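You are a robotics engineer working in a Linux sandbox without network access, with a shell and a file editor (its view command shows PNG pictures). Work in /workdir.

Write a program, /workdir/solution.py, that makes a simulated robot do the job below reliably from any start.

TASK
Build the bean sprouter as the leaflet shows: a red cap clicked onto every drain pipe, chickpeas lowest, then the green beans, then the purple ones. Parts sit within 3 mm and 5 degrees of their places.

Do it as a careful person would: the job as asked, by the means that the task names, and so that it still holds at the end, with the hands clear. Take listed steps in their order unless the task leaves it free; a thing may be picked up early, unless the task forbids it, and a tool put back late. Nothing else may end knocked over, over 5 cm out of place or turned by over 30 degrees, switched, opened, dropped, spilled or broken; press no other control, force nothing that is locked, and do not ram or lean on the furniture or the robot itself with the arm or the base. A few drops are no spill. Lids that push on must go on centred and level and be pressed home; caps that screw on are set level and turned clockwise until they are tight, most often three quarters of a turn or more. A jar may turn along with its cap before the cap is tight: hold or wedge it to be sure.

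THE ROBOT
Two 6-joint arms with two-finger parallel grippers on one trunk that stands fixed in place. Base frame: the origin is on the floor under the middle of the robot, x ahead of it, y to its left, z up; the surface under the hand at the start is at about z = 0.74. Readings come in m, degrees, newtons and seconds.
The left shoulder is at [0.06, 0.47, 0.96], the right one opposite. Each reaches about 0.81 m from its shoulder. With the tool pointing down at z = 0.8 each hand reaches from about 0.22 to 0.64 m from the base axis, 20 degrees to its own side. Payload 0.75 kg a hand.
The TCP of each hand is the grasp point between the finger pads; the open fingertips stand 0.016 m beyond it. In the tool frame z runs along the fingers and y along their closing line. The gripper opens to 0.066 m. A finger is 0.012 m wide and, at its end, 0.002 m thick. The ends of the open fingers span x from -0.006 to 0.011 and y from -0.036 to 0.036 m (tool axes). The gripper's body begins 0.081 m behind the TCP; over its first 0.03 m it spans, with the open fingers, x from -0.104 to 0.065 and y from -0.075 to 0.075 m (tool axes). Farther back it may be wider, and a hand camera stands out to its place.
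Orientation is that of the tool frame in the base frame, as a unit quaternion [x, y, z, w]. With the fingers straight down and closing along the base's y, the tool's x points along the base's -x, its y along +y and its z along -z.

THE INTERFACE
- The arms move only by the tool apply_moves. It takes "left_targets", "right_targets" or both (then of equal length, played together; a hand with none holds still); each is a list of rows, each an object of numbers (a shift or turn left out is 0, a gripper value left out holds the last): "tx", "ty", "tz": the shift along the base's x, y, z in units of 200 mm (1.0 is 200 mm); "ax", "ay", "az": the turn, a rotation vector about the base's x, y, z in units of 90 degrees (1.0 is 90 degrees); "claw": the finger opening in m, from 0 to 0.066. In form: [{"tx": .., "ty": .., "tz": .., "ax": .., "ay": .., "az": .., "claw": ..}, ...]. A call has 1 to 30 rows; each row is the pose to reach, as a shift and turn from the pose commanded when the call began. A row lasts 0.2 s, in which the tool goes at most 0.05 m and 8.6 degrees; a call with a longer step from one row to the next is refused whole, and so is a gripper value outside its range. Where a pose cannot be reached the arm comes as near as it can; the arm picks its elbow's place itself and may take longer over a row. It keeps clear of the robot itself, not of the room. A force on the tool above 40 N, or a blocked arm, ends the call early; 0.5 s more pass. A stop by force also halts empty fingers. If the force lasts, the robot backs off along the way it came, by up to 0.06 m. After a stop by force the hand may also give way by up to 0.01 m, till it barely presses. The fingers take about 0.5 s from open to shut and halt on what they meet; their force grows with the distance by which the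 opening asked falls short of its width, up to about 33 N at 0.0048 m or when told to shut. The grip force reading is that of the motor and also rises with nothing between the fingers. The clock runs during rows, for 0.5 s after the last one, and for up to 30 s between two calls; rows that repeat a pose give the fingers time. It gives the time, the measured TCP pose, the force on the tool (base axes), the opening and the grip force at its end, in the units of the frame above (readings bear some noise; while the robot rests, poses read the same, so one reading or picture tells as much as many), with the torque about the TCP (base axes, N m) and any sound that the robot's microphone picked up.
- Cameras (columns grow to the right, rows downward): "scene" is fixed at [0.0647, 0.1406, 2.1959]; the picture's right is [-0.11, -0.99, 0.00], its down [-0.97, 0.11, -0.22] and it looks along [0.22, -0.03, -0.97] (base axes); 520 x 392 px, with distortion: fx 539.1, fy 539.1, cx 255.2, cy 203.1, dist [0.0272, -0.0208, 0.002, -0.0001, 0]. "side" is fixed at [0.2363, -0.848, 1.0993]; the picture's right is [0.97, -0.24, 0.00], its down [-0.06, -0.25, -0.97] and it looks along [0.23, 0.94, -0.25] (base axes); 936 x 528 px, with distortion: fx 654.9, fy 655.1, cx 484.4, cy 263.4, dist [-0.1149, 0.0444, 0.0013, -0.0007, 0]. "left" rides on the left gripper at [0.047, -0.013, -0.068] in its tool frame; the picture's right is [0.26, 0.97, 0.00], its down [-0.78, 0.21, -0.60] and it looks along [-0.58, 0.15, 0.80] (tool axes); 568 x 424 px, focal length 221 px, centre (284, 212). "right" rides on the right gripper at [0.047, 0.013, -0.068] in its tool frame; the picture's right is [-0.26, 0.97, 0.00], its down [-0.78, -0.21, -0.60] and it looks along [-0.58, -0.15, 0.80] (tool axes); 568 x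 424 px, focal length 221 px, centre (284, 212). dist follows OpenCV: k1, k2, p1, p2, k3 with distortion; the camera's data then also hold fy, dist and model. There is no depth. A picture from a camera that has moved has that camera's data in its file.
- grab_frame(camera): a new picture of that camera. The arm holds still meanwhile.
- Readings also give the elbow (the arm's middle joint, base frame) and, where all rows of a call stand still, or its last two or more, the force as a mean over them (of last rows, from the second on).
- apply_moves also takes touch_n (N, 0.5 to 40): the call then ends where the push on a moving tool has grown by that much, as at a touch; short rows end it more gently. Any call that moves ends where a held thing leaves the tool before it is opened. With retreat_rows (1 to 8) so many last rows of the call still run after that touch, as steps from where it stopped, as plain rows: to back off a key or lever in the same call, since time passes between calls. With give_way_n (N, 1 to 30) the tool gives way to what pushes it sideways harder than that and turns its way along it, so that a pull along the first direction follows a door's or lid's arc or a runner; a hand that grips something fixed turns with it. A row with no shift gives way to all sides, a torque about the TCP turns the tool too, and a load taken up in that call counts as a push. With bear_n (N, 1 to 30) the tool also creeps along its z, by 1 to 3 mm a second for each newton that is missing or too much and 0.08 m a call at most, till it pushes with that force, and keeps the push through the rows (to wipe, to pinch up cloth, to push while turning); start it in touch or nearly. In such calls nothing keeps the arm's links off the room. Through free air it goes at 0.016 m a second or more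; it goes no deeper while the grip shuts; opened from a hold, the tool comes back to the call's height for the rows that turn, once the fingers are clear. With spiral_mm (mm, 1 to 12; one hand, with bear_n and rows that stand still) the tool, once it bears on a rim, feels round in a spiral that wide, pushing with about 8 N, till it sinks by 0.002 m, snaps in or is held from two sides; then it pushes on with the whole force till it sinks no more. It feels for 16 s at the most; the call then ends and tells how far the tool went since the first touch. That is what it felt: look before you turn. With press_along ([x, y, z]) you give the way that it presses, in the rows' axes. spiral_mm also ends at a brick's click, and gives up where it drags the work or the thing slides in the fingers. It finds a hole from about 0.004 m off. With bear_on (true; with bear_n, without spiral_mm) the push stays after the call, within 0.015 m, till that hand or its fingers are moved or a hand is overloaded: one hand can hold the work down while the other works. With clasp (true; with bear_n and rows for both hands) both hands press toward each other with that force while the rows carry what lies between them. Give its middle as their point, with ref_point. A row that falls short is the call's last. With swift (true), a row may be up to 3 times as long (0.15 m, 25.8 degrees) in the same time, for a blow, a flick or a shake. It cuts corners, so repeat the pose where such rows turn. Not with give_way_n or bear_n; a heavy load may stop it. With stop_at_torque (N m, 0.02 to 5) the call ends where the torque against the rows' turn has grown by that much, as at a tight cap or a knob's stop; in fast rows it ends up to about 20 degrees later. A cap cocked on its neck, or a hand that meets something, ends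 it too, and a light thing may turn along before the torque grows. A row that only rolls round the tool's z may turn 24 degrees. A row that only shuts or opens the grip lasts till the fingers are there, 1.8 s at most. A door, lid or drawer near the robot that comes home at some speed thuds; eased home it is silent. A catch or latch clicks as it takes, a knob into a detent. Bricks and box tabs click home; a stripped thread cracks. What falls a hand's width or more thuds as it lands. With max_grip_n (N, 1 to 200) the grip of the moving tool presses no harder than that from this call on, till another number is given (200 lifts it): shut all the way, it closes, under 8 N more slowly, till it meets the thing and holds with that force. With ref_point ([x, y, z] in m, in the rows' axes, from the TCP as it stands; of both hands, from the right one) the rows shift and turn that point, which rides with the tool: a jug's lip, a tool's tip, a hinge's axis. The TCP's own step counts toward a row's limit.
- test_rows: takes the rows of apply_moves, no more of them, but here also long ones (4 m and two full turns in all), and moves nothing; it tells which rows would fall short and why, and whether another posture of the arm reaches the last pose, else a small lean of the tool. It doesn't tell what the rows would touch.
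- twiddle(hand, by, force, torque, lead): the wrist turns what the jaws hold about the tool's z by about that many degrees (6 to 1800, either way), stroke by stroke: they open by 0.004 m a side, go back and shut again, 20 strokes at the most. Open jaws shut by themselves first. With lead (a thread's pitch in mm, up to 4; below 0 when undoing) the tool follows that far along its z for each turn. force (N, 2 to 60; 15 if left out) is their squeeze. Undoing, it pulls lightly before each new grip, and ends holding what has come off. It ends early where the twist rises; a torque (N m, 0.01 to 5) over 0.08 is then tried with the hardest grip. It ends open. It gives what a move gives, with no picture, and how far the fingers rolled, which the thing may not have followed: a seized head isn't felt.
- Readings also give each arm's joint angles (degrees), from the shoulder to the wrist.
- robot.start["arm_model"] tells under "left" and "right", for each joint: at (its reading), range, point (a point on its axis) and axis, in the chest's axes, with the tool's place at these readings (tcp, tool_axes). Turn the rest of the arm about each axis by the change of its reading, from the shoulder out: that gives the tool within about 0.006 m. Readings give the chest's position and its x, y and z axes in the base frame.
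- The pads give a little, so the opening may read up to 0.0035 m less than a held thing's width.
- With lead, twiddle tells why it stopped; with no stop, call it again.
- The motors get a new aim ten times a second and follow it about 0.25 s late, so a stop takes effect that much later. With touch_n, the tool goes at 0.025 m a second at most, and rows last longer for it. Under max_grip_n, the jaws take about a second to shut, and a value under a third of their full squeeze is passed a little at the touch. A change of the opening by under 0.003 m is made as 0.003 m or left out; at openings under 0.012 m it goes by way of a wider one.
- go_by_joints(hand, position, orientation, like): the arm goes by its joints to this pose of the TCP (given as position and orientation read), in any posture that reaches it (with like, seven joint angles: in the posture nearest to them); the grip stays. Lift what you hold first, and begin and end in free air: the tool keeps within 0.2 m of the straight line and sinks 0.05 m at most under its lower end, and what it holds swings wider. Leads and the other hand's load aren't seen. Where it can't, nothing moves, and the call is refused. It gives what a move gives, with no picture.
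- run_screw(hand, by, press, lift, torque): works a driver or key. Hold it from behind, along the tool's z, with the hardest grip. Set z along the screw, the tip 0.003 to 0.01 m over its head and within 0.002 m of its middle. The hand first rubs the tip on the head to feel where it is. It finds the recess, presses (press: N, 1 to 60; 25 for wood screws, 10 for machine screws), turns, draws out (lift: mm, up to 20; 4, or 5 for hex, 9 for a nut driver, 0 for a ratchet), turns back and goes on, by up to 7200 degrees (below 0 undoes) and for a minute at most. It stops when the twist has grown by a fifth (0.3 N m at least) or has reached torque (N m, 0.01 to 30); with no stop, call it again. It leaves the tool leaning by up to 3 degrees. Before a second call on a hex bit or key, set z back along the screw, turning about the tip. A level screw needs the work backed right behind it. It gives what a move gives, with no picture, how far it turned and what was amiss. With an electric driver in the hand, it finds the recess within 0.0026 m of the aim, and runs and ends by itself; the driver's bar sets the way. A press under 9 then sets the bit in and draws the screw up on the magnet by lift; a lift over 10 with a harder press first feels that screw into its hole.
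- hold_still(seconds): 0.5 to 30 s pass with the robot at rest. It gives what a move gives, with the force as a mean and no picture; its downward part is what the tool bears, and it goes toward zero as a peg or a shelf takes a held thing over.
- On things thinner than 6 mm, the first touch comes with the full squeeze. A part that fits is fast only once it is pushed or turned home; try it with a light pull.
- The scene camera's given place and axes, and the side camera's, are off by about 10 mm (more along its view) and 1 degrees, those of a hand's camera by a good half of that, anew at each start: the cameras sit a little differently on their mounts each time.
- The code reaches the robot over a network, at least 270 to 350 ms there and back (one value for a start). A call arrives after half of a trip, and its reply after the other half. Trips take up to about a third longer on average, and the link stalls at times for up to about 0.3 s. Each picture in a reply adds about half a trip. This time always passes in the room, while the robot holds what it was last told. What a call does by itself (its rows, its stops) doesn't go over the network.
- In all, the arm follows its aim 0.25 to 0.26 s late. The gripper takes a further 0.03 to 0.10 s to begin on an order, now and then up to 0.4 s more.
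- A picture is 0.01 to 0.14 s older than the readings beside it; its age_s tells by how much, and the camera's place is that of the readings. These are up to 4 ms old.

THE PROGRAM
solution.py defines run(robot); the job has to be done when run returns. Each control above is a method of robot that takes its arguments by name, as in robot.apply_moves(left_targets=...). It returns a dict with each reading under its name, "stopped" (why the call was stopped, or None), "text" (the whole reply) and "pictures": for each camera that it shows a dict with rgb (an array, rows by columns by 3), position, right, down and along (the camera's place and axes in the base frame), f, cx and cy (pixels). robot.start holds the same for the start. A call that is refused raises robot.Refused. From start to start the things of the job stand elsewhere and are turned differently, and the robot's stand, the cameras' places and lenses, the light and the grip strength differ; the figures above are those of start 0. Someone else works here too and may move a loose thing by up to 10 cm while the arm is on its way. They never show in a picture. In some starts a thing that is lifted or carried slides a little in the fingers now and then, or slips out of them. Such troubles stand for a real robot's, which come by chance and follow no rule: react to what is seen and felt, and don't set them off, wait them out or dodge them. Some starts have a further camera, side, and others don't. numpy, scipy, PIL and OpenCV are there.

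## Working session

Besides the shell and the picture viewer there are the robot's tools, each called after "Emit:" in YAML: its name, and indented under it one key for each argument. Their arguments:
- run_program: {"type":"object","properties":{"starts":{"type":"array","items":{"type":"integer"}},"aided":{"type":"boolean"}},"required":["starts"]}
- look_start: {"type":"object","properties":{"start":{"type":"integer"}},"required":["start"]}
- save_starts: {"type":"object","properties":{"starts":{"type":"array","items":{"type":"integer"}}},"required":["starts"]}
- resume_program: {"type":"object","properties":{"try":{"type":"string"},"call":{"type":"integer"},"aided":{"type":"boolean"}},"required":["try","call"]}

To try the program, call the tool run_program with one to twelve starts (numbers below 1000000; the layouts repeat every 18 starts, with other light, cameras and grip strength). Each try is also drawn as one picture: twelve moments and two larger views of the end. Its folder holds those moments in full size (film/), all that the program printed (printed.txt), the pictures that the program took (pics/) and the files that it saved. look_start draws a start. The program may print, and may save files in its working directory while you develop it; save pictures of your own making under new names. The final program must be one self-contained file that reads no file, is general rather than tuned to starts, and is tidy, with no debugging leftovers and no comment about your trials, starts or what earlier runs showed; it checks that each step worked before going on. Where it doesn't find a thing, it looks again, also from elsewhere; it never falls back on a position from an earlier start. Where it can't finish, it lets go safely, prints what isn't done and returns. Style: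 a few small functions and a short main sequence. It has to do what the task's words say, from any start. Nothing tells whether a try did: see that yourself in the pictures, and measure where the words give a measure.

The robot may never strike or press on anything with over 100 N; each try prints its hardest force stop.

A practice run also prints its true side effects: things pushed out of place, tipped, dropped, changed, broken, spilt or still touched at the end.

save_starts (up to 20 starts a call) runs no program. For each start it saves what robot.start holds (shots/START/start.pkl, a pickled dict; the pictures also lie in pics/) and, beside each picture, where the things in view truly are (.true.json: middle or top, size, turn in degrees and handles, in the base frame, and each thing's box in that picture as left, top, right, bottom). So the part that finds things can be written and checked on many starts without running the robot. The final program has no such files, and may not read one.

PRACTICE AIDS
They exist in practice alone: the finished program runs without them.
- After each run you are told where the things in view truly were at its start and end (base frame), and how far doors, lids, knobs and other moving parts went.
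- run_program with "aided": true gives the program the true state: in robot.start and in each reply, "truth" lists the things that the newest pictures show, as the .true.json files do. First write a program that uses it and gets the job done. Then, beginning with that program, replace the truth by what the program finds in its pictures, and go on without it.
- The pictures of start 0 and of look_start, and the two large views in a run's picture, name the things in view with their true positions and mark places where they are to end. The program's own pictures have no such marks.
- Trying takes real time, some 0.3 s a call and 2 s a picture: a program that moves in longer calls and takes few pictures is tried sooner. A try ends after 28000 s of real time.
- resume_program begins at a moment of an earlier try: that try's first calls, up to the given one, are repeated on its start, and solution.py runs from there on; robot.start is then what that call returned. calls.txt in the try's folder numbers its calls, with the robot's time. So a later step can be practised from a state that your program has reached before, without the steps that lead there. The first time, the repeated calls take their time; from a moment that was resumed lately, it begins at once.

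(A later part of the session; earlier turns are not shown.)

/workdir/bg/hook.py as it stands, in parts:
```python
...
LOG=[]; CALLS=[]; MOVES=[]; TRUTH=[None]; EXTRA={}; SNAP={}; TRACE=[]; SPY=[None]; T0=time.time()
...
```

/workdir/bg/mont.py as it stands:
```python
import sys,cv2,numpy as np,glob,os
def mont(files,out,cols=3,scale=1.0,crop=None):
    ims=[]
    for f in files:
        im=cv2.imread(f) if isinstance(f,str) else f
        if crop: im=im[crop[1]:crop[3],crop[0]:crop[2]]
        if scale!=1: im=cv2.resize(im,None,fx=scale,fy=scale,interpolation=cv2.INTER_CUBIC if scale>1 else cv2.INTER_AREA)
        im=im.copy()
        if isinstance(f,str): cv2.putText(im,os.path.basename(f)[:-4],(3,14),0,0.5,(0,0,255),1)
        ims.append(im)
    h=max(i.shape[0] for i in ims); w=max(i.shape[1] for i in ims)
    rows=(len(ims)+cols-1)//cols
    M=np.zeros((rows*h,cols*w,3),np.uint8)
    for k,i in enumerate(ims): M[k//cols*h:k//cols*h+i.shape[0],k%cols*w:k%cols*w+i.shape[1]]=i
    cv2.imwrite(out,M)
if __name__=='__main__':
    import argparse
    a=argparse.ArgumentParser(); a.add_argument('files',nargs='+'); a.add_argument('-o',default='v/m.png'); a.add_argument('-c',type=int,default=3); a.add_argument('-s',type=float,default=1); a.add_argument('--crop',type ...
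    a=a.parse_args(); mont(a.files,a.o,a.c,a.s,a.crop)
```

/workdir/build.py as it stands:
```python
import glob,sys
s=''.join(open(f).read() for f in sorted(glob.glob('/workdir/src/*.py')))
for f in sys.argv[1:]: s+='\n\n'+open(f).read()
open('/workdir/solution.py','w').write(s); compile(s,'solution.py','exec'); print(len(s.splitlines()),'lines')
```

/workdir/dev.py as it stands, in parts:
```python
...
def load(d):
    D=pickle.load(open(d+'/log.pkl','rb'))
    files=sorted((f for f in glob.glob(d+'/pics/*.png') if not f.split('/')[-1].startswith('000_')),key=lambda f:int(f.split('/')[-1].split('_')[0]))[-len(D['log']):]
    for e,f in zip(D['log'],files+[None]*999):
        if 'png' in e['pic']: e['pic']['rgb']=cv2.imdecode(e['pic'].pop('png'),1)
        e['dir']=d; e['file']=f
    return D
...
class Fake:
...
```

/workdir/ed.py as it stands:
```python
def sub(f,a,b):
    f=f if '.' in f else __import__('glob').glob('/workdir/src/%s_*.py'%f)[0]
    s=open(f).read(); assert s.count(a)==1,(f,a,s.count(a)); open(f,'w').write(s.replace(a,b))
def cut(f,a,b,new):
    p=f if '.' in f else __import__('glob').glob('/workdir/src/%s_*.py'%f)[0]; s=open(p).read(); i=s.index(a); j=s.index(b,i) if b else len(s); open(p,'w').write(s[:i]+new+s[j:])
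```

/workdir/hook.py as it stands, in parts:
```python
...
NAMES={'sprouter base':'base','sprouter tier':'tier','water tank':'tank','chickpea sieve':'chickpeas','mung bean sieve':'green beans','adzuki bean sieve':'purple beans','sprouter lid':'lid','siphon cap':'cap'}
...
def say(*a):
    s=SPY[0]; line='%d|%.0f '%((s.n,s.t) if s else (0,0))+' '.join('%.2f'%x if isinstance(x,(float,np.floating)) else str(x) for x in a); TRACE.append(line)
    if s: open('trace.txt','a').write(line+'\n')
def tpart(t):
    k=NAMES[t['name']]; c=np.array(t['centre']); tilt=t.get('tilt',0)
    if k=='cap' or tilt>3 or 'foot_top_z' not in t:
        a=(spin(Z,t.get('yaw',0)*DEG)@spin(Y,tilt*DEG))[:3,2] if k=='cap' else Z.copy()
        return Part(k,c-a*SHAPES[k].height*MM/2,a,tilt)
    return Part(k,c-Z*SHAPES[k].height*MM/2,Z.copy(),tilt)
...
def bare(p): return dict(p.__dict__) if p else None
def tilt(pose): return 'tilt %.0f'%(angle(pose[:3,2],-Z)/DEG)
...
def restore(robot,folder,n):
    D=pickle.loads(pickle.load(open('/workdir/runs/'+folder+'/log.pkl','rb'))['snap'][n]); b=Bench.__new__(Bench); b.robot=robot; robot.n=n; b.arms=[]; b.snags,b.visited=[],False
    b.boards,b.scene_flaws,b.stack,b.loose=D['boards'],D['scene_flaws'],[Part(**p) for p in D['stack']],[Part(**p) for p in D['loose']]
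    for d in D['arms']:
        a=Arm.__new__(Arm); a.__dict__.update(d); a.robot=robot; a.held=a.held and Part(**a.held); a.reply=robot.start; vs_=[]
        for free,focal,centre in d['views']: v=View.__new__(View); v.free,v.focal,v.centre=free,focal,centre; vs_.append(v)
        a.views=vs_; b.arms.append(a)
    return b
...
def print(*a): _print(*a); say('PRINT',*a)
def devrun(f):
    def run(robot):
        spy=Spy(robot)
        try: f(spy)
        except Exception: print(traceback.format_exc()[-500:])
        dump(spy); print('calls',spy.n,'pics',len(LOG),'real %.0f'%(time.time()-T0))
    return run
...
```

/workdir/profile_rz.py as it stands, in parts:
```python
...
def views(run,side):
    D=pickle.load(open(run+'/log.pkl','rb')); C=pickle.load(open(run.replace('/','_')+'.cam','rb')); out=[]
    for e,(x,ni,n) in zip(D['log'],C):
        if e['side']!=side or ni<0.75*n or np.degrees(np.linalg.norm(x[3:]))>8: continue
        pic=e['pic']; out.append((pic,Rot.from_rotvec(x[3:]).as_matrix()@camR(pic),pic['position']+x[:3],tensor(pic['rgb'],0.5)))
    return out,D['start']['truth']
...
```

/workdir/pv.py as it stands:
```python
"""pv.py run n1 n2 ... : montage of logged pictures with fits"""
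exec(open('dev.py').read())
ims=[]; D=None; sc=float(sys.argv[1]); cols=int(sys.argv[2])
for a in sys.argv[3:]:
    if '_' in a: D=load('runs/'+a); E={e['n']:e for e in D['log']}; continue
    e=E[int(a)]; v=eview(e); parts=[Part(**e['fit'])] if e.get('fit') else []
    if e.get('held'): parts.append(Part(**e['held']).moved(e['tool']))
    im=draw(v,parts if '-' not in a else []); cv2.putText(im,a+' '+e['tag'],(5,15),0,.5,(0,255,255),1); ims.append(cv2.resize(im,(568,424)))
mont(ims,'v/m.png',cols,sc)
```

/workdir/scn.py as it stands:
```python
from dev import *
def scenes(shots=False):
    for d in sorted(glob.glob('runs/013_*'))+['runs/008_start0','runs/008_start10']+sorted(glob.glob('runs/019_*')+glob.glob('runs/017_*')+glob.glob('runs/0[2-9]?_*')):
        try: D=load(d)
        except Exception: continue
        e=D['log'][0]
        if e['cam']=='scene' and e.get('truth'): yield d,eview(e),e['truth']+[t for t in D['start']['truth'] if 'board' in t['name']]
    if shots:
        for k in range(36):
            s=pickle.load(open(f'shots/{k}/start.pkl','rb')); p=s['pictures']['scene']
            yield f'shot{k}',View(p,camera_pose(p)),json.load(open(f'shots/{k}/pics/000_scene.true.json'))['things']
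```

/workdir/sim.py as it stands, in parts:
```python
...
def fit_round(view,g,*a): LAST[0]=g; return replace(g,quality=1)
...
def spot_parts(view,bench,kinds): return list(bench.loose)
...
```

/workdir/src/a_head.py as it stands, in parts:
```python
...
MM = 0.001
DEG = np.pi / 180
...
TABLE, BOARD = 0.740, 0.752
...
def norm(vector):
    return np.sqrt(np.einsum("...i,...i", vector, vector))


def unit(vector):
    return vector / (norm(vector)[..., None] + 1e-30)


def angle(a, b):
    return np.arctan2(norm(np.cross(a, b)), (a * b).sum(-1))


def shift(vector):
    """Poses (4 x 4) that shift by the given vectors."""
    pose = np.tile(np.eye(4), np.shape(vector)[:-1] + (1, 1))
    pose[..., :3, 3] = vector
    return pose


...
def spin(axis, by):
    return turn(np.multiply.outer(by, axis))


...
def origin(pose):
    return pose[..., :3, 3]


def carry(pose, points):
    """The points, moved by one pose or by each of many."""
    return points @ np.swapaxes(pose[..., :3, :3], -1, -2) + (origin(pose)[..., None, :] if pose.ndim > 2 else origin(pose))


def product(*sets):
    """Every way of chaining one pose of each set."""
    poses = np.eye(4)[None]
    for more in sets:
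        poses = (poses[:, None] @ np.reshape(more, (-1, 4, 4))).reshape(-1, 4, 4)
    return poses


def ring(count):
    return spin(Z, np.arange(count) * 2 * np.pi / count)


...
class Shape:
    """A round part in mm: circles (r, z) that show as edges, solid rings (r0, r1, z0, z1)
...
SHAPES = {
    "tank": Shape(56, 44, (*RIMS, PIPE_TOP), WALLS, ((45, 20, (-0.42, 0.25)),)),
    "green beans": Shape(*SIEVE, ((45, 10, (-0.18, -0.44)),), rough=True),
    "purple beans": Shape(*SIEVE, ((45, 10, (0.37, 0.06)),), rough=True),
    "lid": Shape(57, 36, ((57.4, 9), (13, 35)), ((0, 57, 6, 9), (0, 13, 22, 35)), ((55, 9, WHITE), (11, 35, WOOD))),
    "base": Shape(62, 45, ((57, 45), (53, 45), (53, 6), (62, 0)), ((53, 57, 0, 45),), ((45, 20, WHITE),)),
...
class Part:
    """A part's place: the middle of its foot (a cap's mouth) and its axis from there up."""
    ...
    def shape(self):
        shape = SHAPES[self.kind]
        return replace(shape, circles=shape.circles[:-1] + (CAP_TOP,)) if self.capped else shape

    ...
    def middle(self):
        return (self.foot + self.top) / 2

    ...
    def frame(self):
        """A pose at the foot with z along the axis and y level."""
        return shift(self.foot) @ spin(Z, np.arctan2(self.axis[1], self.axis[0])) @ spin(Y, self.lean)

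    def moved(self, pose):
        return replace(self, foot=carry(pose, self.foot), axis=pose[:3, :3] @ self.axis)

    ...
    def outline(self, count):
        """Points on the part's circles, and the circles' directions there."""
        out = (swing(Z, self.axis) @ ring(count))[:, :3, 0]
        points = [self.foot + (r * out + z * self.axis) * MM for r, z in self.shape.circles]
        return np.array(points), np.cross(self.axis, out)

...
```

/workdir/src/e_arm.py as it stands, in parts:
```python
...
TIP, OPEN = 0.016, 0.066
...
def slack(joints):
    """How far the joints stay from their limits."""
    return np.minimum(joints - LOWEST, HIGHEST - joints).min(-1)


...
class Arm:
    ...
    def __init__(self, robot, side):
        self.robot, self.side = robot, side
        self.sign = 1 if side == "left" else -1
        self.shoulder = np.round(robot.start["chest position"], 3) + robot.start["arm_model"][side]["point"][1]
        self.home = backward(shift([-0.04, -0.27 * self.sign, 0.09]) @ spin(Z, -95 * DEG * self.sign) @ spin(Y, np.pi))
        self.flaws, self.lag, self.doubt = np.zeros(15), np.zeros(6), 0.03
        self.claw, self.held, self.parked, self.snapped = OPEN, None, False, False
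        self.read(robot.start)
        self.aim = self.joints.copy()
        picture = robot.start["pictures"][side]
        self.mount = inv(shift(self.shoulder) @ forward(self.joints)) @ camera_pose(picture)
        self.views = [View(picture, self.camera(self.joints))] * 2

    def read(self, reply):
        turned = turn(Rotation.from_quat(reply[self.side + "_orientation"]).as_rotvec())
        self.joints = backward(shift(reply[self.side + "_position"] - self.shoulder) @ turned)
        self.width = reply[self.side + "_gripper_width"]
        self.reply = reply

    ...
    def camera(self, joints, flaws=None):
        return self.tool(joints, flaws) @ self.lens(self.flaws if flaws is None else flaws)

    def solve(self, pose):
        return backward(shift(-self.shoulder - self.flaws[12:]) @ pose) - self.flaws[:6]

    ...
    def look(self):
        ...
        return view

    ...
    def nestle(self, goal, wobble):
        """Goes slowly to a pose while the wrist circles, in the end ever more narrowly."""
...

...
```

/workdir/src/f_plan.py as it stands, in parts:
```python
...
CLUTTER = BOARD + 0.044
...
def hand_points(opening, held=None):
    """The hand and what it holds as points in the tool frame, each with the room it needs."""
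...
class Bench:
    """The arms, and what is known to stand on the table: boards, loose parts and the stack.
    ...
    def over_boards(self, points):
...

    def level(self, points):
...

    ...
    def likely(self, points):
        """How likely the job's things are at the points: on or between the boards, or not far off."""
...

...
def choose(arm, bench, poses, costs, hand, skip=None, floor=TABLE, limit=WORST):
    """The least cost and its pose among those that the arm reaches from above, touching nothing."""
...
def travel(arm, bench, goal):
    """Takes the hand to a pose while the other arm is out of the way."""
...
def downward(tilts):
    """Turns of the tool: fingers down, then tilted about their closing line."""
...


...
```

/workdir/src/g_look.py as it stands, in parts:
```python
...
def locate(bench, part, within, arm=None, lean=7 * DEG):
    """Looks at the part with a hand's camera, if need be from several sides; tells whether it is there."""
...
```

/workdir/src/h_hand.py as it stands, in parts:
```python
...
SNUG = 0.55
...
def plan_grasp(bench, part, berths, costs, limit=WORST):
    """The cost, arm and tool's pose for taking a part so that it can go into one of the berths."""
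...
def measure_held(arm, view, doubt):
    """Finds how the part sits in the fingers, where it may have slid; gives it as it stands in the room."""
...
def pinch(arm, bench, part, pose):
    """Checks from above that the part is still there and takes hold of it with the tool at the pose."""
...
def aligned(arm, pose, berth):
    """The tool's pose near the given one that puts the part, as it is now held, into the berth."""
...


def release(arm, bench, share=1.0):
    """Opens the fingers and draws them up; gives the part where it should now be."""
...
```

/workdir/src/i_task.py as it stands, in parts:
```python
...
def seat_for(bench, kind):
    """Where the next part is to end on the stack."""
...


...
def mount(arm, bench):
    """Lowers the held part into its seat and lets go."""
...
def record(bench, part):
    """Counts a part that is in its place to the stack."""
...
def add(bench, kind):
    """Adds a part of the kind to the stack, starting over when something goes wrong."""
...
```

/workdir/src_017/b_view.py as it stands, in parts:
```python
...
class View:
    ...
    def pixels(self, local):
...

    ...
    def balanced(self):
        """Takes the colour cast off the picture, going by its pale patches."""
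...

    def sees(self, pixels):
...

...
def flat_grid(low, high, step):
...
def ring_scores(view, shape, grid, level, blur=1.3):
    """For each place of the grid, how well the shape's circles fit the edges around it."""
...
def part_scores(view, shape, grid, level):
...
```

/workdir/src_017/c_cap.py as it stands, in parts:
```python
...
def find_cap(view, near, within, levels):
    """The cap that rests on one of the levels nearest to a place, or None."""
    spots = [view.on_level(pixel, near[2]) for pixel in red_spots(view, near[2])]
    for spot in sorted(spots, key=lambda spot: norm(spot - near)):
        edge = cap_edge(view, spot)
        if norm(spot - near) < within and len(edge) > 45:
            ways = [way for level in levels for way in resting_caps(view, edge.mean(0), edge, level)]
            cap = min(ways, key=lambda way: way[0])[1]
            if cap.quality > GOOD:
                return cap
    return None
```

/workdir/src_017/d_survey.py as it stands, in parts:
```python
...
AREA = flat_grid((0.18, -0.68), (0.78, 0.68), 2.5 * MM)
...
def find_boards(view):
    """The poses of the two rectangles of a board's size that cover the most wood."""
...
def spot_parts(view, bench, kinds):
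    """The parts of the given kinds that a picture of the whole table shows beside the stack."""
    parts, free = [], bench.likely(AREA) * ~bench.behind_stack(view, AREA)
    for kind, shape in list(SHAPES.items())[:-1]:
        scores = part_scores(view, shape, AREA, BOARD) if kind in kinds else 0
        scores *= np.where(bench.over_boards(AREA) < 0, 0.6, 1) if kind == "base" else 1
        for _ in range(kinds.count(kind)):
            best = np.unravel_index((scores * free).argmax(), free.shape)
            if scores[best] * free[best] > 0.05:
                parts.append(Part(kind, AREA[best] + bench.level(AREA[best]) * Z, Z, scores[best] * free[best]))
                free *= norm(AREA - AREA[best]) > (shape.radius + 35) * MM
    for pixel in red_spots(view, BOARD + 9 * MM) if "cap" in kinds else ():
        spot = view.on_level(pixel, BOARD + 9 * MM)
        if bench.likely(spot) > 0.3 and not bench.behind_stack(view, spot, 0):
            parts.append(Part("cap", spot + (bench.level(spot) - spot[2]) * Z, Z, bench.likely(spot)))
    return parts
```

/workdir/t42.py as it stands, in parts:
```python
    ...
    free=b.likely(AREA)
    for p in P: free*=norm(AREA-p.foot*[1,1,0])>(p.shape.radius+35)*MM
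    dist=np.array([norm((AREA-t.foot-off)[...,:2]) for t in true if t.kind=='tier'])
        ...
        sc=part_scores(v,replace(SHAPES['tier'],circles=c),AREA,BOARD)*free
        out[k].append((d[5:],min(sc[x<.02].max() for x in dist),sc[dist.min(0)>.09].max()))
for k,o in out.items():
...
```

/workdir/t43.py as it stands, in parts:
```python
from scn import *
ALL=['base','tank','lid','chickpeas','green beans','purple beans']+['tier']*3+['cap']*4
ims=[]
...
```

View /workdir/v/m.png

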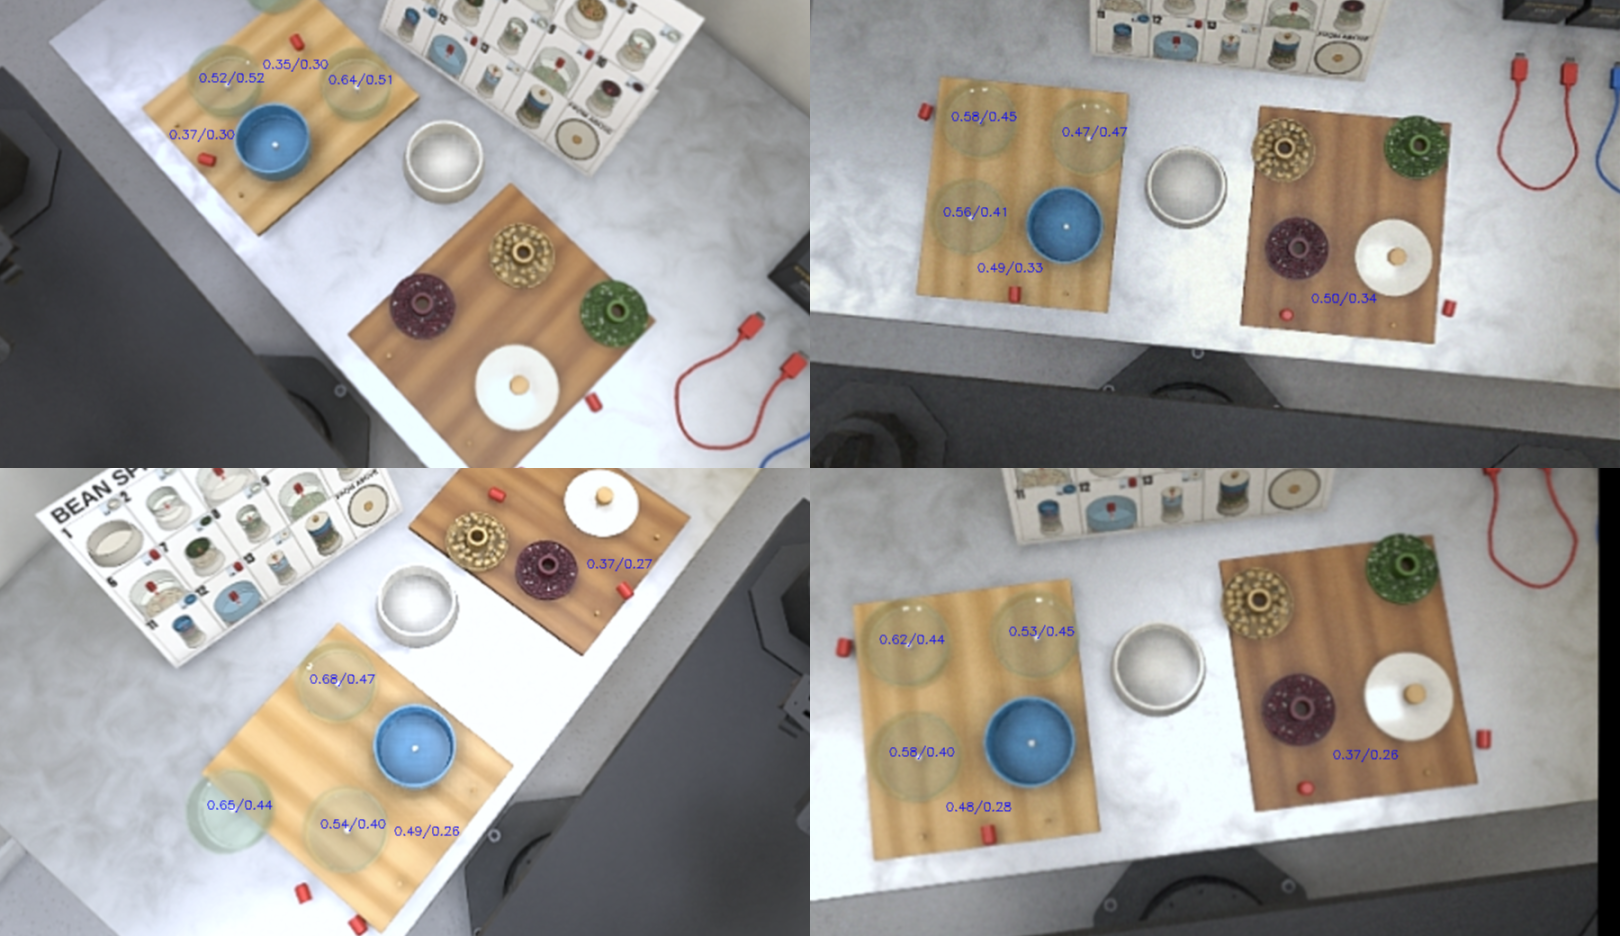

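```bash
cd /workdir && export OMP_NUM_THREADS=1 OPENBLAS_NUM_THREADS=1; python3 - <<'E'
from ed import *
cut('d','        scores = part_scores(view, shape, AREA, BOARD) if kind in kinds else 0','    for pixel in red_spots','''        scores = free * part_scores(view, shape, AREA, BOARD) if kind in kinds else 0
        scores *= np.where(bench.over_boards(AREA) < 0, 0.6, 1) if kind == "base" else 1
        for _ in range(kinds.count(kind)):
            for other in parts:
                scores *= norm((AREA - other.foot)[..., :2]) > (shape.radius + other.shape.radius - 8) * MM
            spot = AREA[np.unravel_index(scores.argmax(), scores.shape)]
            if scores.max() > 0.05:
                parts.append(Part(kind, spot + bench.level(spot) * Z, Z, scores.max()))
''')
E
sed -i 's/(p.shape.radius+35)\*MM/(p.shape.radius+48)*MM/; s/dist.min(0)>.09/dist.min(0)>.104/' t42.py; python3 t42.py & python3 t9.py 2>&1 | cut -c1-90 | head -27; wait
```

```text
new [0.93, 1.03, 1.12, 1.13, 1.19, 1.21, 1.21, 1.22] 1.27 ['013_start47', '013_start40', '019_start59']
old [0.93, 0.98, 1.07, 1.08, 1.09, 1.12, 1.14, 1.14] 1.2 ['013_start47', '019_start59', '013_start50']
a [0.93, 0.99, 1.09, 1.09, 1.09, 1.12, 1.14, 1.15] 1.22 ['013_start47', '019_start59', '013_start37']
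b [0.85, 0.92, 1.02, 1.02, 1.02, 1.02, 1.03, 1.06] 1.14 ['013_start47', '019_start59', '013_start37']
_start37 13 max 5 bad [] board [ 2.  -1.2  1.2  0.8] 1.6 1.2
_start38 13 max 7 bad [] board [ 2.1 -0.1  2.  -0.1] 1.2 1.1
_start39 13 max 7 bad [('cap', 64, 1.0)] board [1.9 0.4 2.2 1.4] 1.5 1.5
_start40 13 max 9 bad [] board [7.5 0.2 4.4 1.7] 1.7 1.6
_start41 13 max 5 bad [] board [4.  1.3 0.9 1.8] 1.9 1.7
_start42 13 max 6 bad [] board [ 0.9  1.6  0.6 -1.4] 1.9 1.3
_start43 13 max 11 bad [] board [ 5.2  0.4  1.4 -1.1] 1.9 1.6
_start45 13 max 5 bad [] board [ 0.5 -0.9  3.5  0.1] 1.9 1.6
_start47 13 max 4 bad [('tier', 445, 0.5)] board [ 3.5 -0.1  1.2  1.4] 1.4 1.2
_start48 13 max 6 bad [] board [ 0.4 -0.4  1.4 -0.4] 1.5 1.3
_start49 13 max 5 bad [] board [ 2.9  1.1  1.9 -1.9] 1.3 1.7
_start50 13 max 8 bad [] board [2.7 0.1 0.7 1.1] 2.1 1.3
8_start0 13 max 6 bad [] board [ 1.1 -0.   1.6  1.5] 1.6 1.4
_start10 13 max 4 bad [] board [0.9 0.1 1.3 0.1] 1.7 1.3
7_start0 13 max 6 bad [] board [ 1.1 -0.   1.6  1.5] 1.6 1.6
_start10 13 max 4 bad [] board [0.9 0.1 1.4 0.1] 2.0 1.2
7_start3 13 max 7 bad [] board [ 1.  -0.1  1.1  0.9] 1.7 1.1
7_start7 13 max 8 bad [] board [ 1.3 -1.6  2.4 -1.6] 1.3 1.4
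_start55 13 max 10 bad [] board [1.8 0.1 1.1 0.6] 1.4 1.4
_start56 13 max 17 bad [] board [ 1.5 -0.7  2.9  0.8] 1.9 1.5
_start58 13 max 3 bad [] board [2.8 0.2 2.1 1.7] 1.4 1.6
_start59 13 max 6 bad [] board [ 1.9 -0.2  2.6  0.3] 1.7 1.1
_start63 13 max 3 bad [] board [3.2 0.2 0.6 1.2] 1.8 1.5
_start64 13 max 4 bad [] board [ 2.   0.7  0.9 -0.8] 1.8 1.5
_start65 13 max 5 bad [] board [ 2.4 -0.1  1.7 -0.1] 1.9 1.5
_start68 13 max 5 bad [] board [ 0.6 -0.5  0.9  0.5] 1.5 1.2
{'false base': [0.28, 0.43, 0.59], 'false tank': [0.02, 0.03, 0.05], 'false lid': [0.17, 0
```

```bash
cd /workdir && export OMP_NUM_THREADS=1 OPENBLAS_NUM_THREADS=1; cat > t42.py <<'E'
from scn import *
ALL=['base','tank','lid','chickpeas','green beans','purple beans']+['tier']*3+['cap']*4
out={}; ims=[]
for d,v,T in scenes():
    v.balanced(); b=Bench.__new__(Bench); b.stack=[]; b.boards=list(find_boards(v)); P=spot_parts(v,b,ALL[:6]); true=[tpart(t) for t in T if t['name'] in NAMES]
    off=np.median([p.foot-[q for q in true if q.kind==p.kind][0].foot for p in P],0)
    free=b.likely(AREA)
    for p in P: free*=norm(AREA-p.foot*[1,1,0])>(p.shape.radius+48)*MM
    dist=np.array([norm((AREA-t.foot-off)[...,:2]) for t in true if t.kind=='tier'])
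    S=np.array([ring_scores(v,replace(SHAPES['tier'],circles=(c,)),AREA,BOARD) for c in SHAPES['tier'].circles]); m=S.mean(0).clip(0); p=S[-1].clip(0)
    for k,sc in dict(mean=m,prod=m*np.sqrt(p),prod1=m*p,geo=np.exp(np.log(S.clip(.05)).mean(0)),plus=m+p/3,low=m+S.min(0)).items():
        sc=sc*free; out.setdefault(k,[]).append((d[5:],min(sc[x<.02].max() for x in dist),sc[dist.min(0)>.104].max()))
for k,o in out.items():
    r=np.array([x[1]/x[2] for x in o]); print(k,np.sort(r)[:8].round(2).tolist(),np.median(r).round(2),[o[i][0] for i in np.argsort(r)[:3]],min(x[1] for x in o))
E
python3 t42.py
```

```text
mean [0.93, 1.03, 1.12, 1.13, 1.19, 1.21, 1.21, 1.22] 1.27 ['013_start47', '013_start40', '019_start59'] 0.3821838319094574
prod [0.67, 0.78, 0.91, 0.97, 1.03, 1.05, 1.05, 1.16] 1.7 ['013_start40', '013_start49', '019_start63'] 0.15406787017890353
prod1 [0.35, 0.43, 0.61, 0.69, 0.69, 0.86, 0.89, 0.98] 1.73 ['013_start40', '013_start49', '019_start63'] 0.06460931991266142
geo [0.9, 0.98, 1.09, 1.11, 1.15, 1.19, 1.19, 1.24] 1.34 ['013_start47', '013_start49', '013_start40'] 0.3284224815839235
plus [0.79, 0.97, 0.98, 1.08, 1.1, 1.12, 1.12, 1.16] 1.39 ['013_start40', '013_start49', '019_start64'] 0.434956249580724
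low [0.9, 0.92, 0.93, 0.96, 0.98, 1.0, 1.15, 1.23] 1.37 ['013_start47', '013_start45', '019_start64'] 0.5282027358793592
```

```bash
cd /workdir && export OMP_NUM_THREADS=1 OPENBLAS_NUM_THREADS=1; cat > t44.py <<'E'
from scn import *
ALL=['base','tank','lid','chickpeas','green beans','purple beans']+['tier']*3+['cap']*4
out=[]
for d,v,T in scenes():
    v.balanced(); b=Bench.__new__(Bench); b.stack=[]; b.boards=list(find_boards(v)); P=spot_parts(v,b,ALL[:9]+['tier']*3); true=[tpart(t) for t in T if t['name'] in NAMES]
    off=np.median([p.foot-[q for q in true if q.kind==p.kind][0].foot for p in P[:6]],0); t0=time.time()
    R=np.array([[min(norm((p.foot-t.foot-off)[:2]) for t in true if t.kind=='tier')<.025,p.quality,fit_round(v,p,(3*MM,1*MM,.5*DEG)).quality] for p in P[6:]]); ok=R[:,0]>0
    out.append([R[ok,1].min()/R[~ok,1].max(),R[ok,2].min()/R[~ok,2].max(),R[ok,1:].prod(1).min()/R[~ok,1:].prod(1).max(),ok.sum(),time.time()-t0])
np.set_printoptions(precision=2); print(np.sort(out,0)[[0,1,2,3,4,13]])
E
python3 t44.py
```

```text
[[0.81 0.93 0.76 2.   0.58]
 [0.93 0.98 1.21 3.   0.6 ]
 [1.12 1.   1.29 3.   0.6 ]
 [1.13 1.06 1.33 3.   0.61]
 [1.15 1.21 1.51 3.   0.61]
 [1.29 1.4  1.95 3.   0.84]]
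```

```bash
cd /workdir && export OMP_NUM_THREADS=1 OPENBLAS_NUM_THREADS=1; cat > x8.py <<'E'
import glob
def which(robot):
    for f in glob.glob('/workdir/runs/019_*/log.pkl'):
        D=pickle.load(open(f,'rb'))
        for c in D['calls']:
            if c['n'] in D['snap'] and abs(c['r']['t']-robot.start['t'])<.5 and norm(np.subtract(c['r']['left_position'],robot.start['left_position']))+norm(np.subtract(c['r']['right_position'],robot.start['right_position']))<.003: return f.split('/')[-2],c['n']
SHAPES['sp']=Shape(62,227,((62,0),(57,200),(13,226)),((0,57,0,200),))
def sideview(arm,bench,part,toward,distance):
    view, lens = arm.views[0], arm.lens(arm.flaws); turns=product(ring(24), downward([-20, 0, 15, 30, 45]))
    across = flat_grid((-0.6, -0.6), (0.61, 0.5), 0.15).reshape(-1, 3)
    spots = carry(lens, np.concatenate([unit(across + Z) * distance * more for more in (1, 1.2)]))
    far = np.repeat([0, 0.3], len(across)) + 0.3 * np.tile(norm(across), 2)
    poses = product(shift(part.middle), turns, shift(-spots)); costs = np.add.outer(np.zeros(len(turns)), far).ravel()
    fine = slack(arm.solve(poses)) > 0; poses, costs = poses[fine], costs[fine]
    rim = part.outline(12)[0][:2].reshape(-1, 3); rim = part.middle + (rim - part.middle) * 1.1
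    seen = view.sees(view.pixels(carry(inv(lens), carry(inv(poses), rim)))); eyes = origin(poses @ lens)
    costs = costs + 6 * (1 - seen.mean(1)) + (angle(eyes - part.middle, toward) / (15 * DEG)) ** 2
    points, room = hand_points(arm.claw)
    return choose(arm, bench, poses, costs, (points, room + arm.doubt), floor=CLUTTER)
def around(arm,bench,azs,slant,dist):
    sp=Part('sp',bench.stack[0].foot,Z); arm.claw=OPEN
    for az in azs:
        c,pose=sideview(arm,bench,sp,(spin(Z,az*DEG)@spin(Y,slant*DEG))[:3,2],dist)
        if pose is None: say('no view',arm.side,az); continue
        with suppress(Failed):
            travel(arm,bench,pose); arm.look(); LOG[-1].update(tag='side',stack=[bare(p) for p in bench.stack]); e=origin(arm.camera(arm.joints))-sp.middle
            say('side',arm.side,az,c,np.arctan2(e[1],e[0])/DEG,angle(e,Z)/DEG,norm(e))
def state():
    T=[tpart(t) for t in TRUTH[0] if t['name'] in NAMES]; b=[t for t in T if t.kind=='base']
    say('STATE',b and b[0].foot/MM,' '.join('%s(%d,%d|%d)'%(t.kind[:4],*((t.middle-b[0].middle)[:2]/MM).round(),t.quality) for t in sorted(T,key=lambda t:t.middle[2]) if b))
    return b and [t for t in T if t.kind=='lid'][0].foot-b[0].foot
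def exp(robot):
    folder,n=which(robot); bench=restore(robot,folder,n); arm=[a for a in bench.arms if a.held][0]; other=[a for a in bench.arms if a is not arm][0]
    lid=mount(arm,bench); locate(bench,lid,5*MM,arm); record(bench,lid); state()
    around(arm,bench,(0,90,180,270),45,.27); around(other,bench,(45,135,225,315),50,.25)
    for k in range(2):
        shear=state()*[1,1,0]; lid=bench.stack.pop(); bench.loose.append(lid); locate(bench,lid,4*MM,arm)
        _,arm,pose=plan_grasp(bench,lid,lid.frame@ring(36),0); locate(bench,lid,4*MM,arm)
        pinch(arm,bench,lid,pose); goal=lid.moved(shift(-shear)); measure_held(arm,arm.look(),1.5*MM); state()
        arm.nestle(shift(-1*MM*Z)@aligned(arm,arm.pose,replace(goal,axis=Z)),(.9,.6)[k]*DEG); lid=release(arm,bench,SNUG); locate(bench,lid,5*MM,arm); record(bench,lid); state()
    around(arm,bench,(45,135,225,315),55,.25); state()
run=devrun(exp)
E
python3 build.py hook.py x8.py; python3 - <<'E'
exec(open('/workdir/dev.py').read()); exec(open('/workdir/x8.py').read())
class R: start={}
for f,n in (('019_start55',553),('019_start63',460)):
    b=restore(R(),f,n); sp=Part('sp',b.stack[0].foot,Z); b.stack.append(seat_for(b,'lid'))
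    for arm in b.arms:
        arm.held=None; arm.claw=OPEN
        for az in range(0,360,45):
            c,pose=sideview(arm,b,sp,(spin(Z,az*DEG)@spin(Y,50*DEG))[:3,2],.26)
            if pose is None: print(arm.side,az,None); continue
            e=origin(pose@arm.lens(arm.flaws))-sp.middle; print(arm.side,az,'%.1f az %.0f slant %.0f d %.2f'%(c,np.arctan2(e[1],e[0])/DEG,angle(e,Z)/DEG,norm(e)),tilt(pose))
E
```

```text
1618 lines
left 0 1.0 az 15 slant 54 d 0.26 tilt 0
left 45 0.2 az 42 slant 52 d 0.26 tilt 15
left 90 0.1 az 87 slant 52 d 0.26 tilt 15
left 135 0.1 az 132 slant 52 d 0.26 tilt 15
left 180 0.1 az 177 slant 52 d 0.26 tilt 15
left 225 0.3 az -138 slant 52 d 0.26 tilt 15
left 270 1.5 az -98 slant 34 d 0.26 tilt 20
left 315 2.2 az -38 slant 34 d 0.26 tilt 20
right 0 3.4 az -20 slant 37 d 0.26 tilt 20
right 45 None
right 90 None
right 135 3.6 az 170 slant 43 d 0.26 tilt 15
right 180 0.3 az -180 slant 54 d 0.26 tilt 0
right 225 0.3 az -135 slant 54 d 0.26 tilt 0
right 270 0.2 az -90 slant 54 d 0.26 tilt 0
right 315 0.4 az -45 slant 54 d 0.26 tilt 0
left 0 2.7 az 21 slant 34 d 0.26 tilt 20
left 45 0.3 az 45 slant 53 d 0.26 tilt 0
left 90 0.1 az 86 slant 51 d 0.26 tilt 15
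left 135 0.1 az 131 slant 51 d 0.26 tilt 15
left 180 0.1 az 176 slant 51 d 0.26 tilt 15
left 225 2.3 az -157 slant 57 d 0.26 tilt 30
left 270 6.6 az -118 slant 27 d 0.26 tilt 20
left 315 5.6 az -8 slant 27 d 0.26 tilt 20
right 0 2.1 az -8 slant 34 d 0.26 tilt 20
right 45 3.7 az 23 slant 26 d 0.26 tilt 20
right 90 2.8 az 96 slant 35 d 0.26 tilt 20
right 135 0.6 az 146 slant 46 d 0.26 tilt 0
right 180 0.1 az -177 slant 51 d 0.26 tilt 15
right 225 0.1 az -132 slant 51 d 0.26 tilt 15
right 270 0.1 az -87 slant 51 d 0.26 tilt 15
right 315 0.2 az -42 slant 51 d 0.26 tilt 15
```

Emit:
resume_program:
  try: "019_start55"
  call: 553
  aided: true

```text
start 55: the program ran to its end; ended at 1327 s after 0 calls; force stops 0; side effects: sp lid is still touched; picture: runs/020_start55/film.png
truly, at the start (base frame, m): sprouter base middle [0.511, 0.06, 0.762], turned -89.0 degrees; sprouter tier middle [0.567, 0.473, 0.771], turned -85.0 degrees; chickpea sieve middle [0.545, -0.103, 0.766], turned -89.0 degrees; sprouter tier middle [0.557, 0.238, 0.774], turned -90.0 degrees; mung bean sieve middle [0.559, -0.277, 0.766], turned -100.0 degrees; sprouter tier middle [0.412, 0.382, 0.774], turned -90.0 degrees; adzuki bean sieve middle [0.43, -0.073, 0.766], turned -81.0 degrees; water tank middle [0.409, 0.217, 0.774], turned -107.0 degrees; sprouter lid middle [0.41, -0.211, 0.77], turned -166.0 degrees; siphon cap middle [0.297, 0.374, 0.761], turned 6.0 degrees; siphon cap middle [0.293, 0.303, 0.761], turned 35.0 degrees; siphon cap middle [0.283, -0.206, 0.761], turned -163.0 degrees; siphon cap middle [0.325, -0.352, 0.749], turned -140.0 degrees; light bamboo board middle [0.457, 0.31, 0.75], turned -90.0 degrees; dark bamboo board middle [0.445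, -0.176, 0.75], turned -89.0 degrees
truly, at the end (base frame, m): sprouter base middle [0.327, 0.052, 0.762], turned -89.0 degrees; sprouter tier middle [0.325, 0.056, 0.877], turned -152.0 degrees; chickpea sieve middle [0.326, 0.055, 0.797], turned -57.0 degrees; sprouter tier middle [0.326, 0.053, 0.801], turned -122.0 degrees; mung bean sieve middle [0.325, 0.056, 0.835], turned -91.0 degrees; sprouter tier middle [0.325, 0.055, 0.839], turned -122.0 degrees; adzuki bean sieve middle [0.326, 0.056, 0.873], turned -89.0 degrees; water tank middle [0.326, 0.056, 0.915], turned -122.0 degrees; sprouter lid middle [0.409, -0.212, 0.826], turned -166.0 degrees; siphon cap middle [0.325, 0.056, 0.871], turned 44.0 degrees; siphon cap middle [0.326, 0.053, 0.795], turned 38.0 degrees; siphon cap middle [0.325, 0.055, 0.833], turned 2.0 degrees; siphon cap middle [0.326, 0.056, 0.909], turned 144.0 degrees; dark bamboo board middle [0.445, -0.176, 0.75], turned -89.0 degrees; red lead middle [0.606, -0.46, 0.743]; sprouter leaflet middle [0.763, -0.044, 0.873], turned -91.0 degrees
Traceback (most recent call last):
  File "solution.py", line 1570, in run
    try: f(spy)
         ~^^^^^
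  File "solution.py", line 1609, in exp
    folder,n=which(robot); bench=restore(robot,folder,n); arm=[a for a in bench.arms if a.held][0]; other=[a for a in bench.arms if a is not arm][0]
    ^^^^^^^^
TypeError: cannot unpack non-iterable NoneType object

calls 0 pics 0 real 2730
```

```bash
cd /workdir && export OMP_NUM_THREADS=1 OPENBLAS_NUM_THREADS=1; python3 - <<'E'
import pickle
from ed import *
print({k:v for k,v in pickle.load(open('runs/020_start55/log.pkl','rb'))['start'].items() if k not in('truth','text','arm_model')})
cut('x8.py','def which','SHAPES[','''def which(robot):
    base=[t['centre'] for t in robot.start['truth'] if t['name']=='sprouter lid'][0]
    best=[]
    for f in glob.glob('/workdir/runs/019_*/log.pkl'):
        D=pickle.load(open(f,'rb')); n=max(D['snap'])
        best+=[(norm(np.subtract(t['centre'],base)),f.split('/')[-2],n) for e in D['log'] if e['n']==n for t in e['truth'] if t['name']=='sprouter lid']
    return min(best)[1:]
''')
E
python3 build.py hook.py x8.py; python3 - <<'E'
exec(open('/workdir/dev.py').read()); exec(open('/workdir/x8.py').read())
print(which(Fake(pickle.load(open('runs/020_start55/log.pkl','rb'))['start'])))
E
```

```text
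{'stopped': None, 't': 1326.2, 'left_position': [0.0206, 0.2008, 1.0463], 'left_orientation': [0.738, 0.674, 0.004, -0.005], 'left_force': [-0.5, -0.2, -0.5], 'left_moment': [-0.01, 0.03, 0.0], 'left_gripper_width': 0.0659, 'left_gripper_force': 0.1, 'left_joint angles': [98.2, -15.8, 0.0, 109.5, 0.1, 87.2, 3.0], 'left_elbow': [0.0639, 0.4939, 1.265], 'right_position': [0.4127, -0.2134, 0.8508], 'right_orientation': [0.813, -0.548, -0.157, -0.12], 'right_force': [-1.4, -0.7, -2.6], 'right_moment': [-0.03, -0.06, -0.03], 'right_gripper_width': 0.0248, 'right_gripper_force': 19.7, 'right_joint angles': [25.9, 23.9, 0.0, 101.8, 28.1, 54.6, -102.7], 'right_elbow': [0.2179, -0.3931, 1.2099], 'chest position': [-0.0001, 0.0001, 0.9599], 'chest axes': [[1.0, 0.0, 0.0], [0.0, 1.0, 0.0], [0.0, 0.0, 1.0]], 'taken': ''}
1620 lines
('019_start55', 553)
```

Emit:
resume_program:
  try: "019_start55"
  call: 553
  aided: true

```text
start 55: the program ran to its end; ended at 1513 s after 77 calls; force stops 0; side effects: none; picture: runs/021_start55/film.png
truly, at the start (base frame, m): sprouter base middle [0.511, 0.06, 0.762], turned -89.0 degrees; sprouter tier middle [0.567, 0.473, 0.771], turned -85.0 degrees; chickpea sieve middle [0.545, -0.103, 0.766], turned -89.0 degrees; sprouter tier middle [0.557, 0.238, 0.774], turned -90.0 degrees; mung bean sieve middle [0.559, -0.277, 0.766], turned -100.0 degrees; sprouter tier middle [0.412, 0.382, 0.774], turned -90.0 degrees; adzuki bean sieve middle [0.43, -0.073, 0.766], turned -81.0 degrees; water tank middle [0.409, 0.217, 0.774], turned -107.0 degrees; sprouter lid middle [0.41, -0.211, 0.77], turned -166.0 degrees; siphon cap middle [0.297, 0.374, 0.761], turned 6.0 degrees; siphon cap middle [0.293, 0.303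, 0.761], turned 35.0 degrees; siphon cap middle [0.283, -0.206, 0.761], turned -163.0 degrees; siphon cap middle [0.325, -0.352, 0.749], turned -140.0 degrees; light bamboo board middle [0.457, 0.31, 0.75], turned -90.0 degrees; dark bamboo board middle [0.445, -0.176, 0.75], turned -89.0 degrees
truly, at the end (base frame, m): sprouter base middle [0.327, 0.052, 0.762], turned -89.0 degrees; sprouter tier middle [0.328, 0.053, 0.877], turned -154.0 degrees; chickpea sieve middle [0.326, 0.055, 0.797], turned -57.0 degrees; sprouter tier middle [0.326, 0.053, 0.801], turned -122.0 degrees; mung bean sieve middle [0.327, 0.056, 0.835], turned -92.0 degrees; sprouter tier middle [0.327, 0.054, 0.839], turned -123.0 degrees; adzuki bean sieve middle [0.328, 0.054, 0.873], turned -92.0 degrees; water tank middle [0.327, 0.053, 0.915], turned -125.0 degrees; sprouter lid middle [0.328, 0.053, 0.949], turned 164.0 degrees; dark bamboo board middle [0.445, -0.176, 0.75], turned -89.0 degrees; sprouter leaflet middle [0.763, -0.044, 0.873], turned -91.0 degrees; light bamboo board middle [0.457, 0.31, 0.75], turned -90.0 degrees
calls 630 pics 24 real 511
```

```bash
cd /workdir && export OMP_NUM_THREADS=1 OPENBLAS_NUM_THREADS=1; grep -v "refit\|plan" runs/021_start55/trace.txt | cut -c1-260; python3 pv.py 0.7 4 021_start55 $(python3 -c "
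import pickle
print(*[e['n'] for e in pickle.load(open('runs/021_start55/log.pkl','rb'))['log'] if e['tag']=='side'])")
```

```text
557|1335   held lid [326.  57. 986.] lean 0.1 q 0.57 err [0.2 2.3 2.9] tilt 1 shift [0.4 0.  0.1] [ 0.3  0.1 -0.1] w 24.80
557|1335   line tilt 21 True tank [325.  58. 915.] lean 0.0 q 0.00 err [-0.5  2.2  0. ] tilt 0 moved [0. 0. 0.] TRUE rel [ 0. -1. 72.] tilt 1 est [ 0.7 -0.9 74.9]
558|1338    settle 1 [ 0.  -0.3  0.1] [0.  0.2 0. ]
560|1348    down [ 0.5 -0.4  3.8] [ 0.3 -0.2 -0. ] F [0.5, -0.1, -1.6]
561|1350    grip 34.87 34.90
562|1352   release (array([326.2,  58. , 933.8]), array([ 0.7, -0.2, 40.8]), 'F', [0.5, -0.1, -1.6])
564|1357 STATE [327.   52.  739.5] base(0,0|0) chic(-1,3|0) tier(-1,1|0) gree(-2,4|0) tier(-2,3|0) purp(-1,4|0) tier(-2,3|0) cap(-1,4|0) tank(-1,4|0) lid(-1,3|0)
567|1368 side right 0 3.36 -27.80 34.94 0.32
569|1371 side right 90 6.97 130.26 14.83 0.27
571|1376 side right 180 1.05 -175.29 55.25 0.33
573|1380 side right 270 0.17 -89.29 45.45 0.27
577|1390 side left 45 0.18 41.90 51.49 0.25
579|1394 side left 135 0.47 131.81 51.51 0.30
581|1399 side left 225 0.23 -138.44 50.98 0.25
583|1403 side left 315 2.57 -55.06 36.41 0.25
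583|1403 STATE [327.   52.  739.5] base(0,0|0) chic(-1,3|0) tier(-1,1|0) gree(-2,4|0) tier(-2,3|0) purp(-1,4|0) tier(-2,3|0) cap(-1,4|0) tank(-1,4|0) lid(-1,3|0)
595|1430    settle 0 [ 0.7 -0.2  0.6] [-0.   0.1 -0.2]
596|1432    settle 0 [ 0.1 -0.1  0.6] [-0.1  0.1  0.1]
597|1434    grip 0.00 24.80
598|1434   held lid [327.  58. 950.] lean 0.3 q 0.77 err [-0.8  1.6  0.5] tilt 0 shift [-0.8  2.8 -0.7] [-0.1 -0.2 -0. ] w 24.80
598|1434 STATE [327.   52.  739.5] base(0,0|0) chic(-1,3|0) tier(-1,1|0) gree(-1,4|0) tier(-2,3|0) purp(-1,4|0) tier(-1,3|0) cap(0,4|0) tank(0,4|0) lid(1,4|0)
600|1445    down [-0.2 -0.5  1.8] [-0.1 -0.1 -0.1] F [0.5, -2.1, 0.6]
601|1447    grip 34.81 34.90
602|1450   release (array([325.3,  53.2, 931.7]), array([-0.2, -5. , 38.7]), 'F', [0.5, -2.1, 0.6])
604|1452 STATE [327.   52.  739.5] base(0,0|0) chic(-1,3|0) tier(-1,1|0) gree(0,4|0) tier(0,2|0) purp(1,2|0) tier(1,2|0) cap(0,1|0) tank(0,1|0) lid(-1,0|0)
604|1452 STATE [327.   52.  739.5] base(0,0|0) chic(-1,3|0) tier(-1,1|0) gree(0,4|0) tier(0,2|0) purp(1,2|0) tier(1,2|0) cap(0,1|0) tank(0,1|0) lid(-1,0|0)
611|1466    settle 0 [-0.9  0.8 -2. ] [ 0.1  0.1 -0.3]
613|1470    settle 1 [-0.1  0.   1.3] [-0.1 -0.1 -0. ]
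614|1472    grip 0.00 24.80
615|1472   held lid [326.  54. 949.] lean 0.3 q 0.79 err [-0.8  0.8  0.5] tilt 0 shift [-0.5  1.3 -0.2] [-0.1  0.1 -0. ] w 24.80
615|1472 STATE [327.   52.  739.5] base(0,0|0) chic(-1,3|0) tier(-1,1|0) gree(0,4|0) tier(0,2|0) purp(1,2|0) tier(1,2|0) cap(0,1|0) tank(0,1|0) lid(0,1|0)
617|1483    down [1.3 0.4 2.4] [-0.2 -0.2  0.1] F [-0.1, -0.1, 0.1]
618|1485    grip 34.81 34.90
619|1487   release (array([327.3,  54.1, 932.7]), array([ 1.8, -4.2, 39.7]), 'F', [-0.1, -0.1, 0.1])
621|1489 STATE [327.   52.  739.5] base(0,0|0) chic(-1,3|0) tier(-1,1|0) gree(0,4|0) tier(0,2|0) purp(1,2|0) tier(1,1|0) cap(0,1|0) tank(0,1|0) lid(1,1|0)
623|1494 side left 45 0.17 45.75 52.54 0.25
625|1499 side left 135 0.21 135.08 53.42 0.25
627|1503 side left 225 0.26 -137.91 51.50 0.25
630|1512 side left 315 3.22 -48.12 43.65 0.24
630|1512 STATE [327.   52.  739.5] base(0,0|0) chic(-1,3|0) tier(-1,1|0) gree(0,4|0) tier(0,2|0) purp(1,2|0) tier(1,1|0) cap(0,1|0) tank(0,1|0) lid(1,1|0)
630|1512 PRINT calls 630 pics 24 real 511
```

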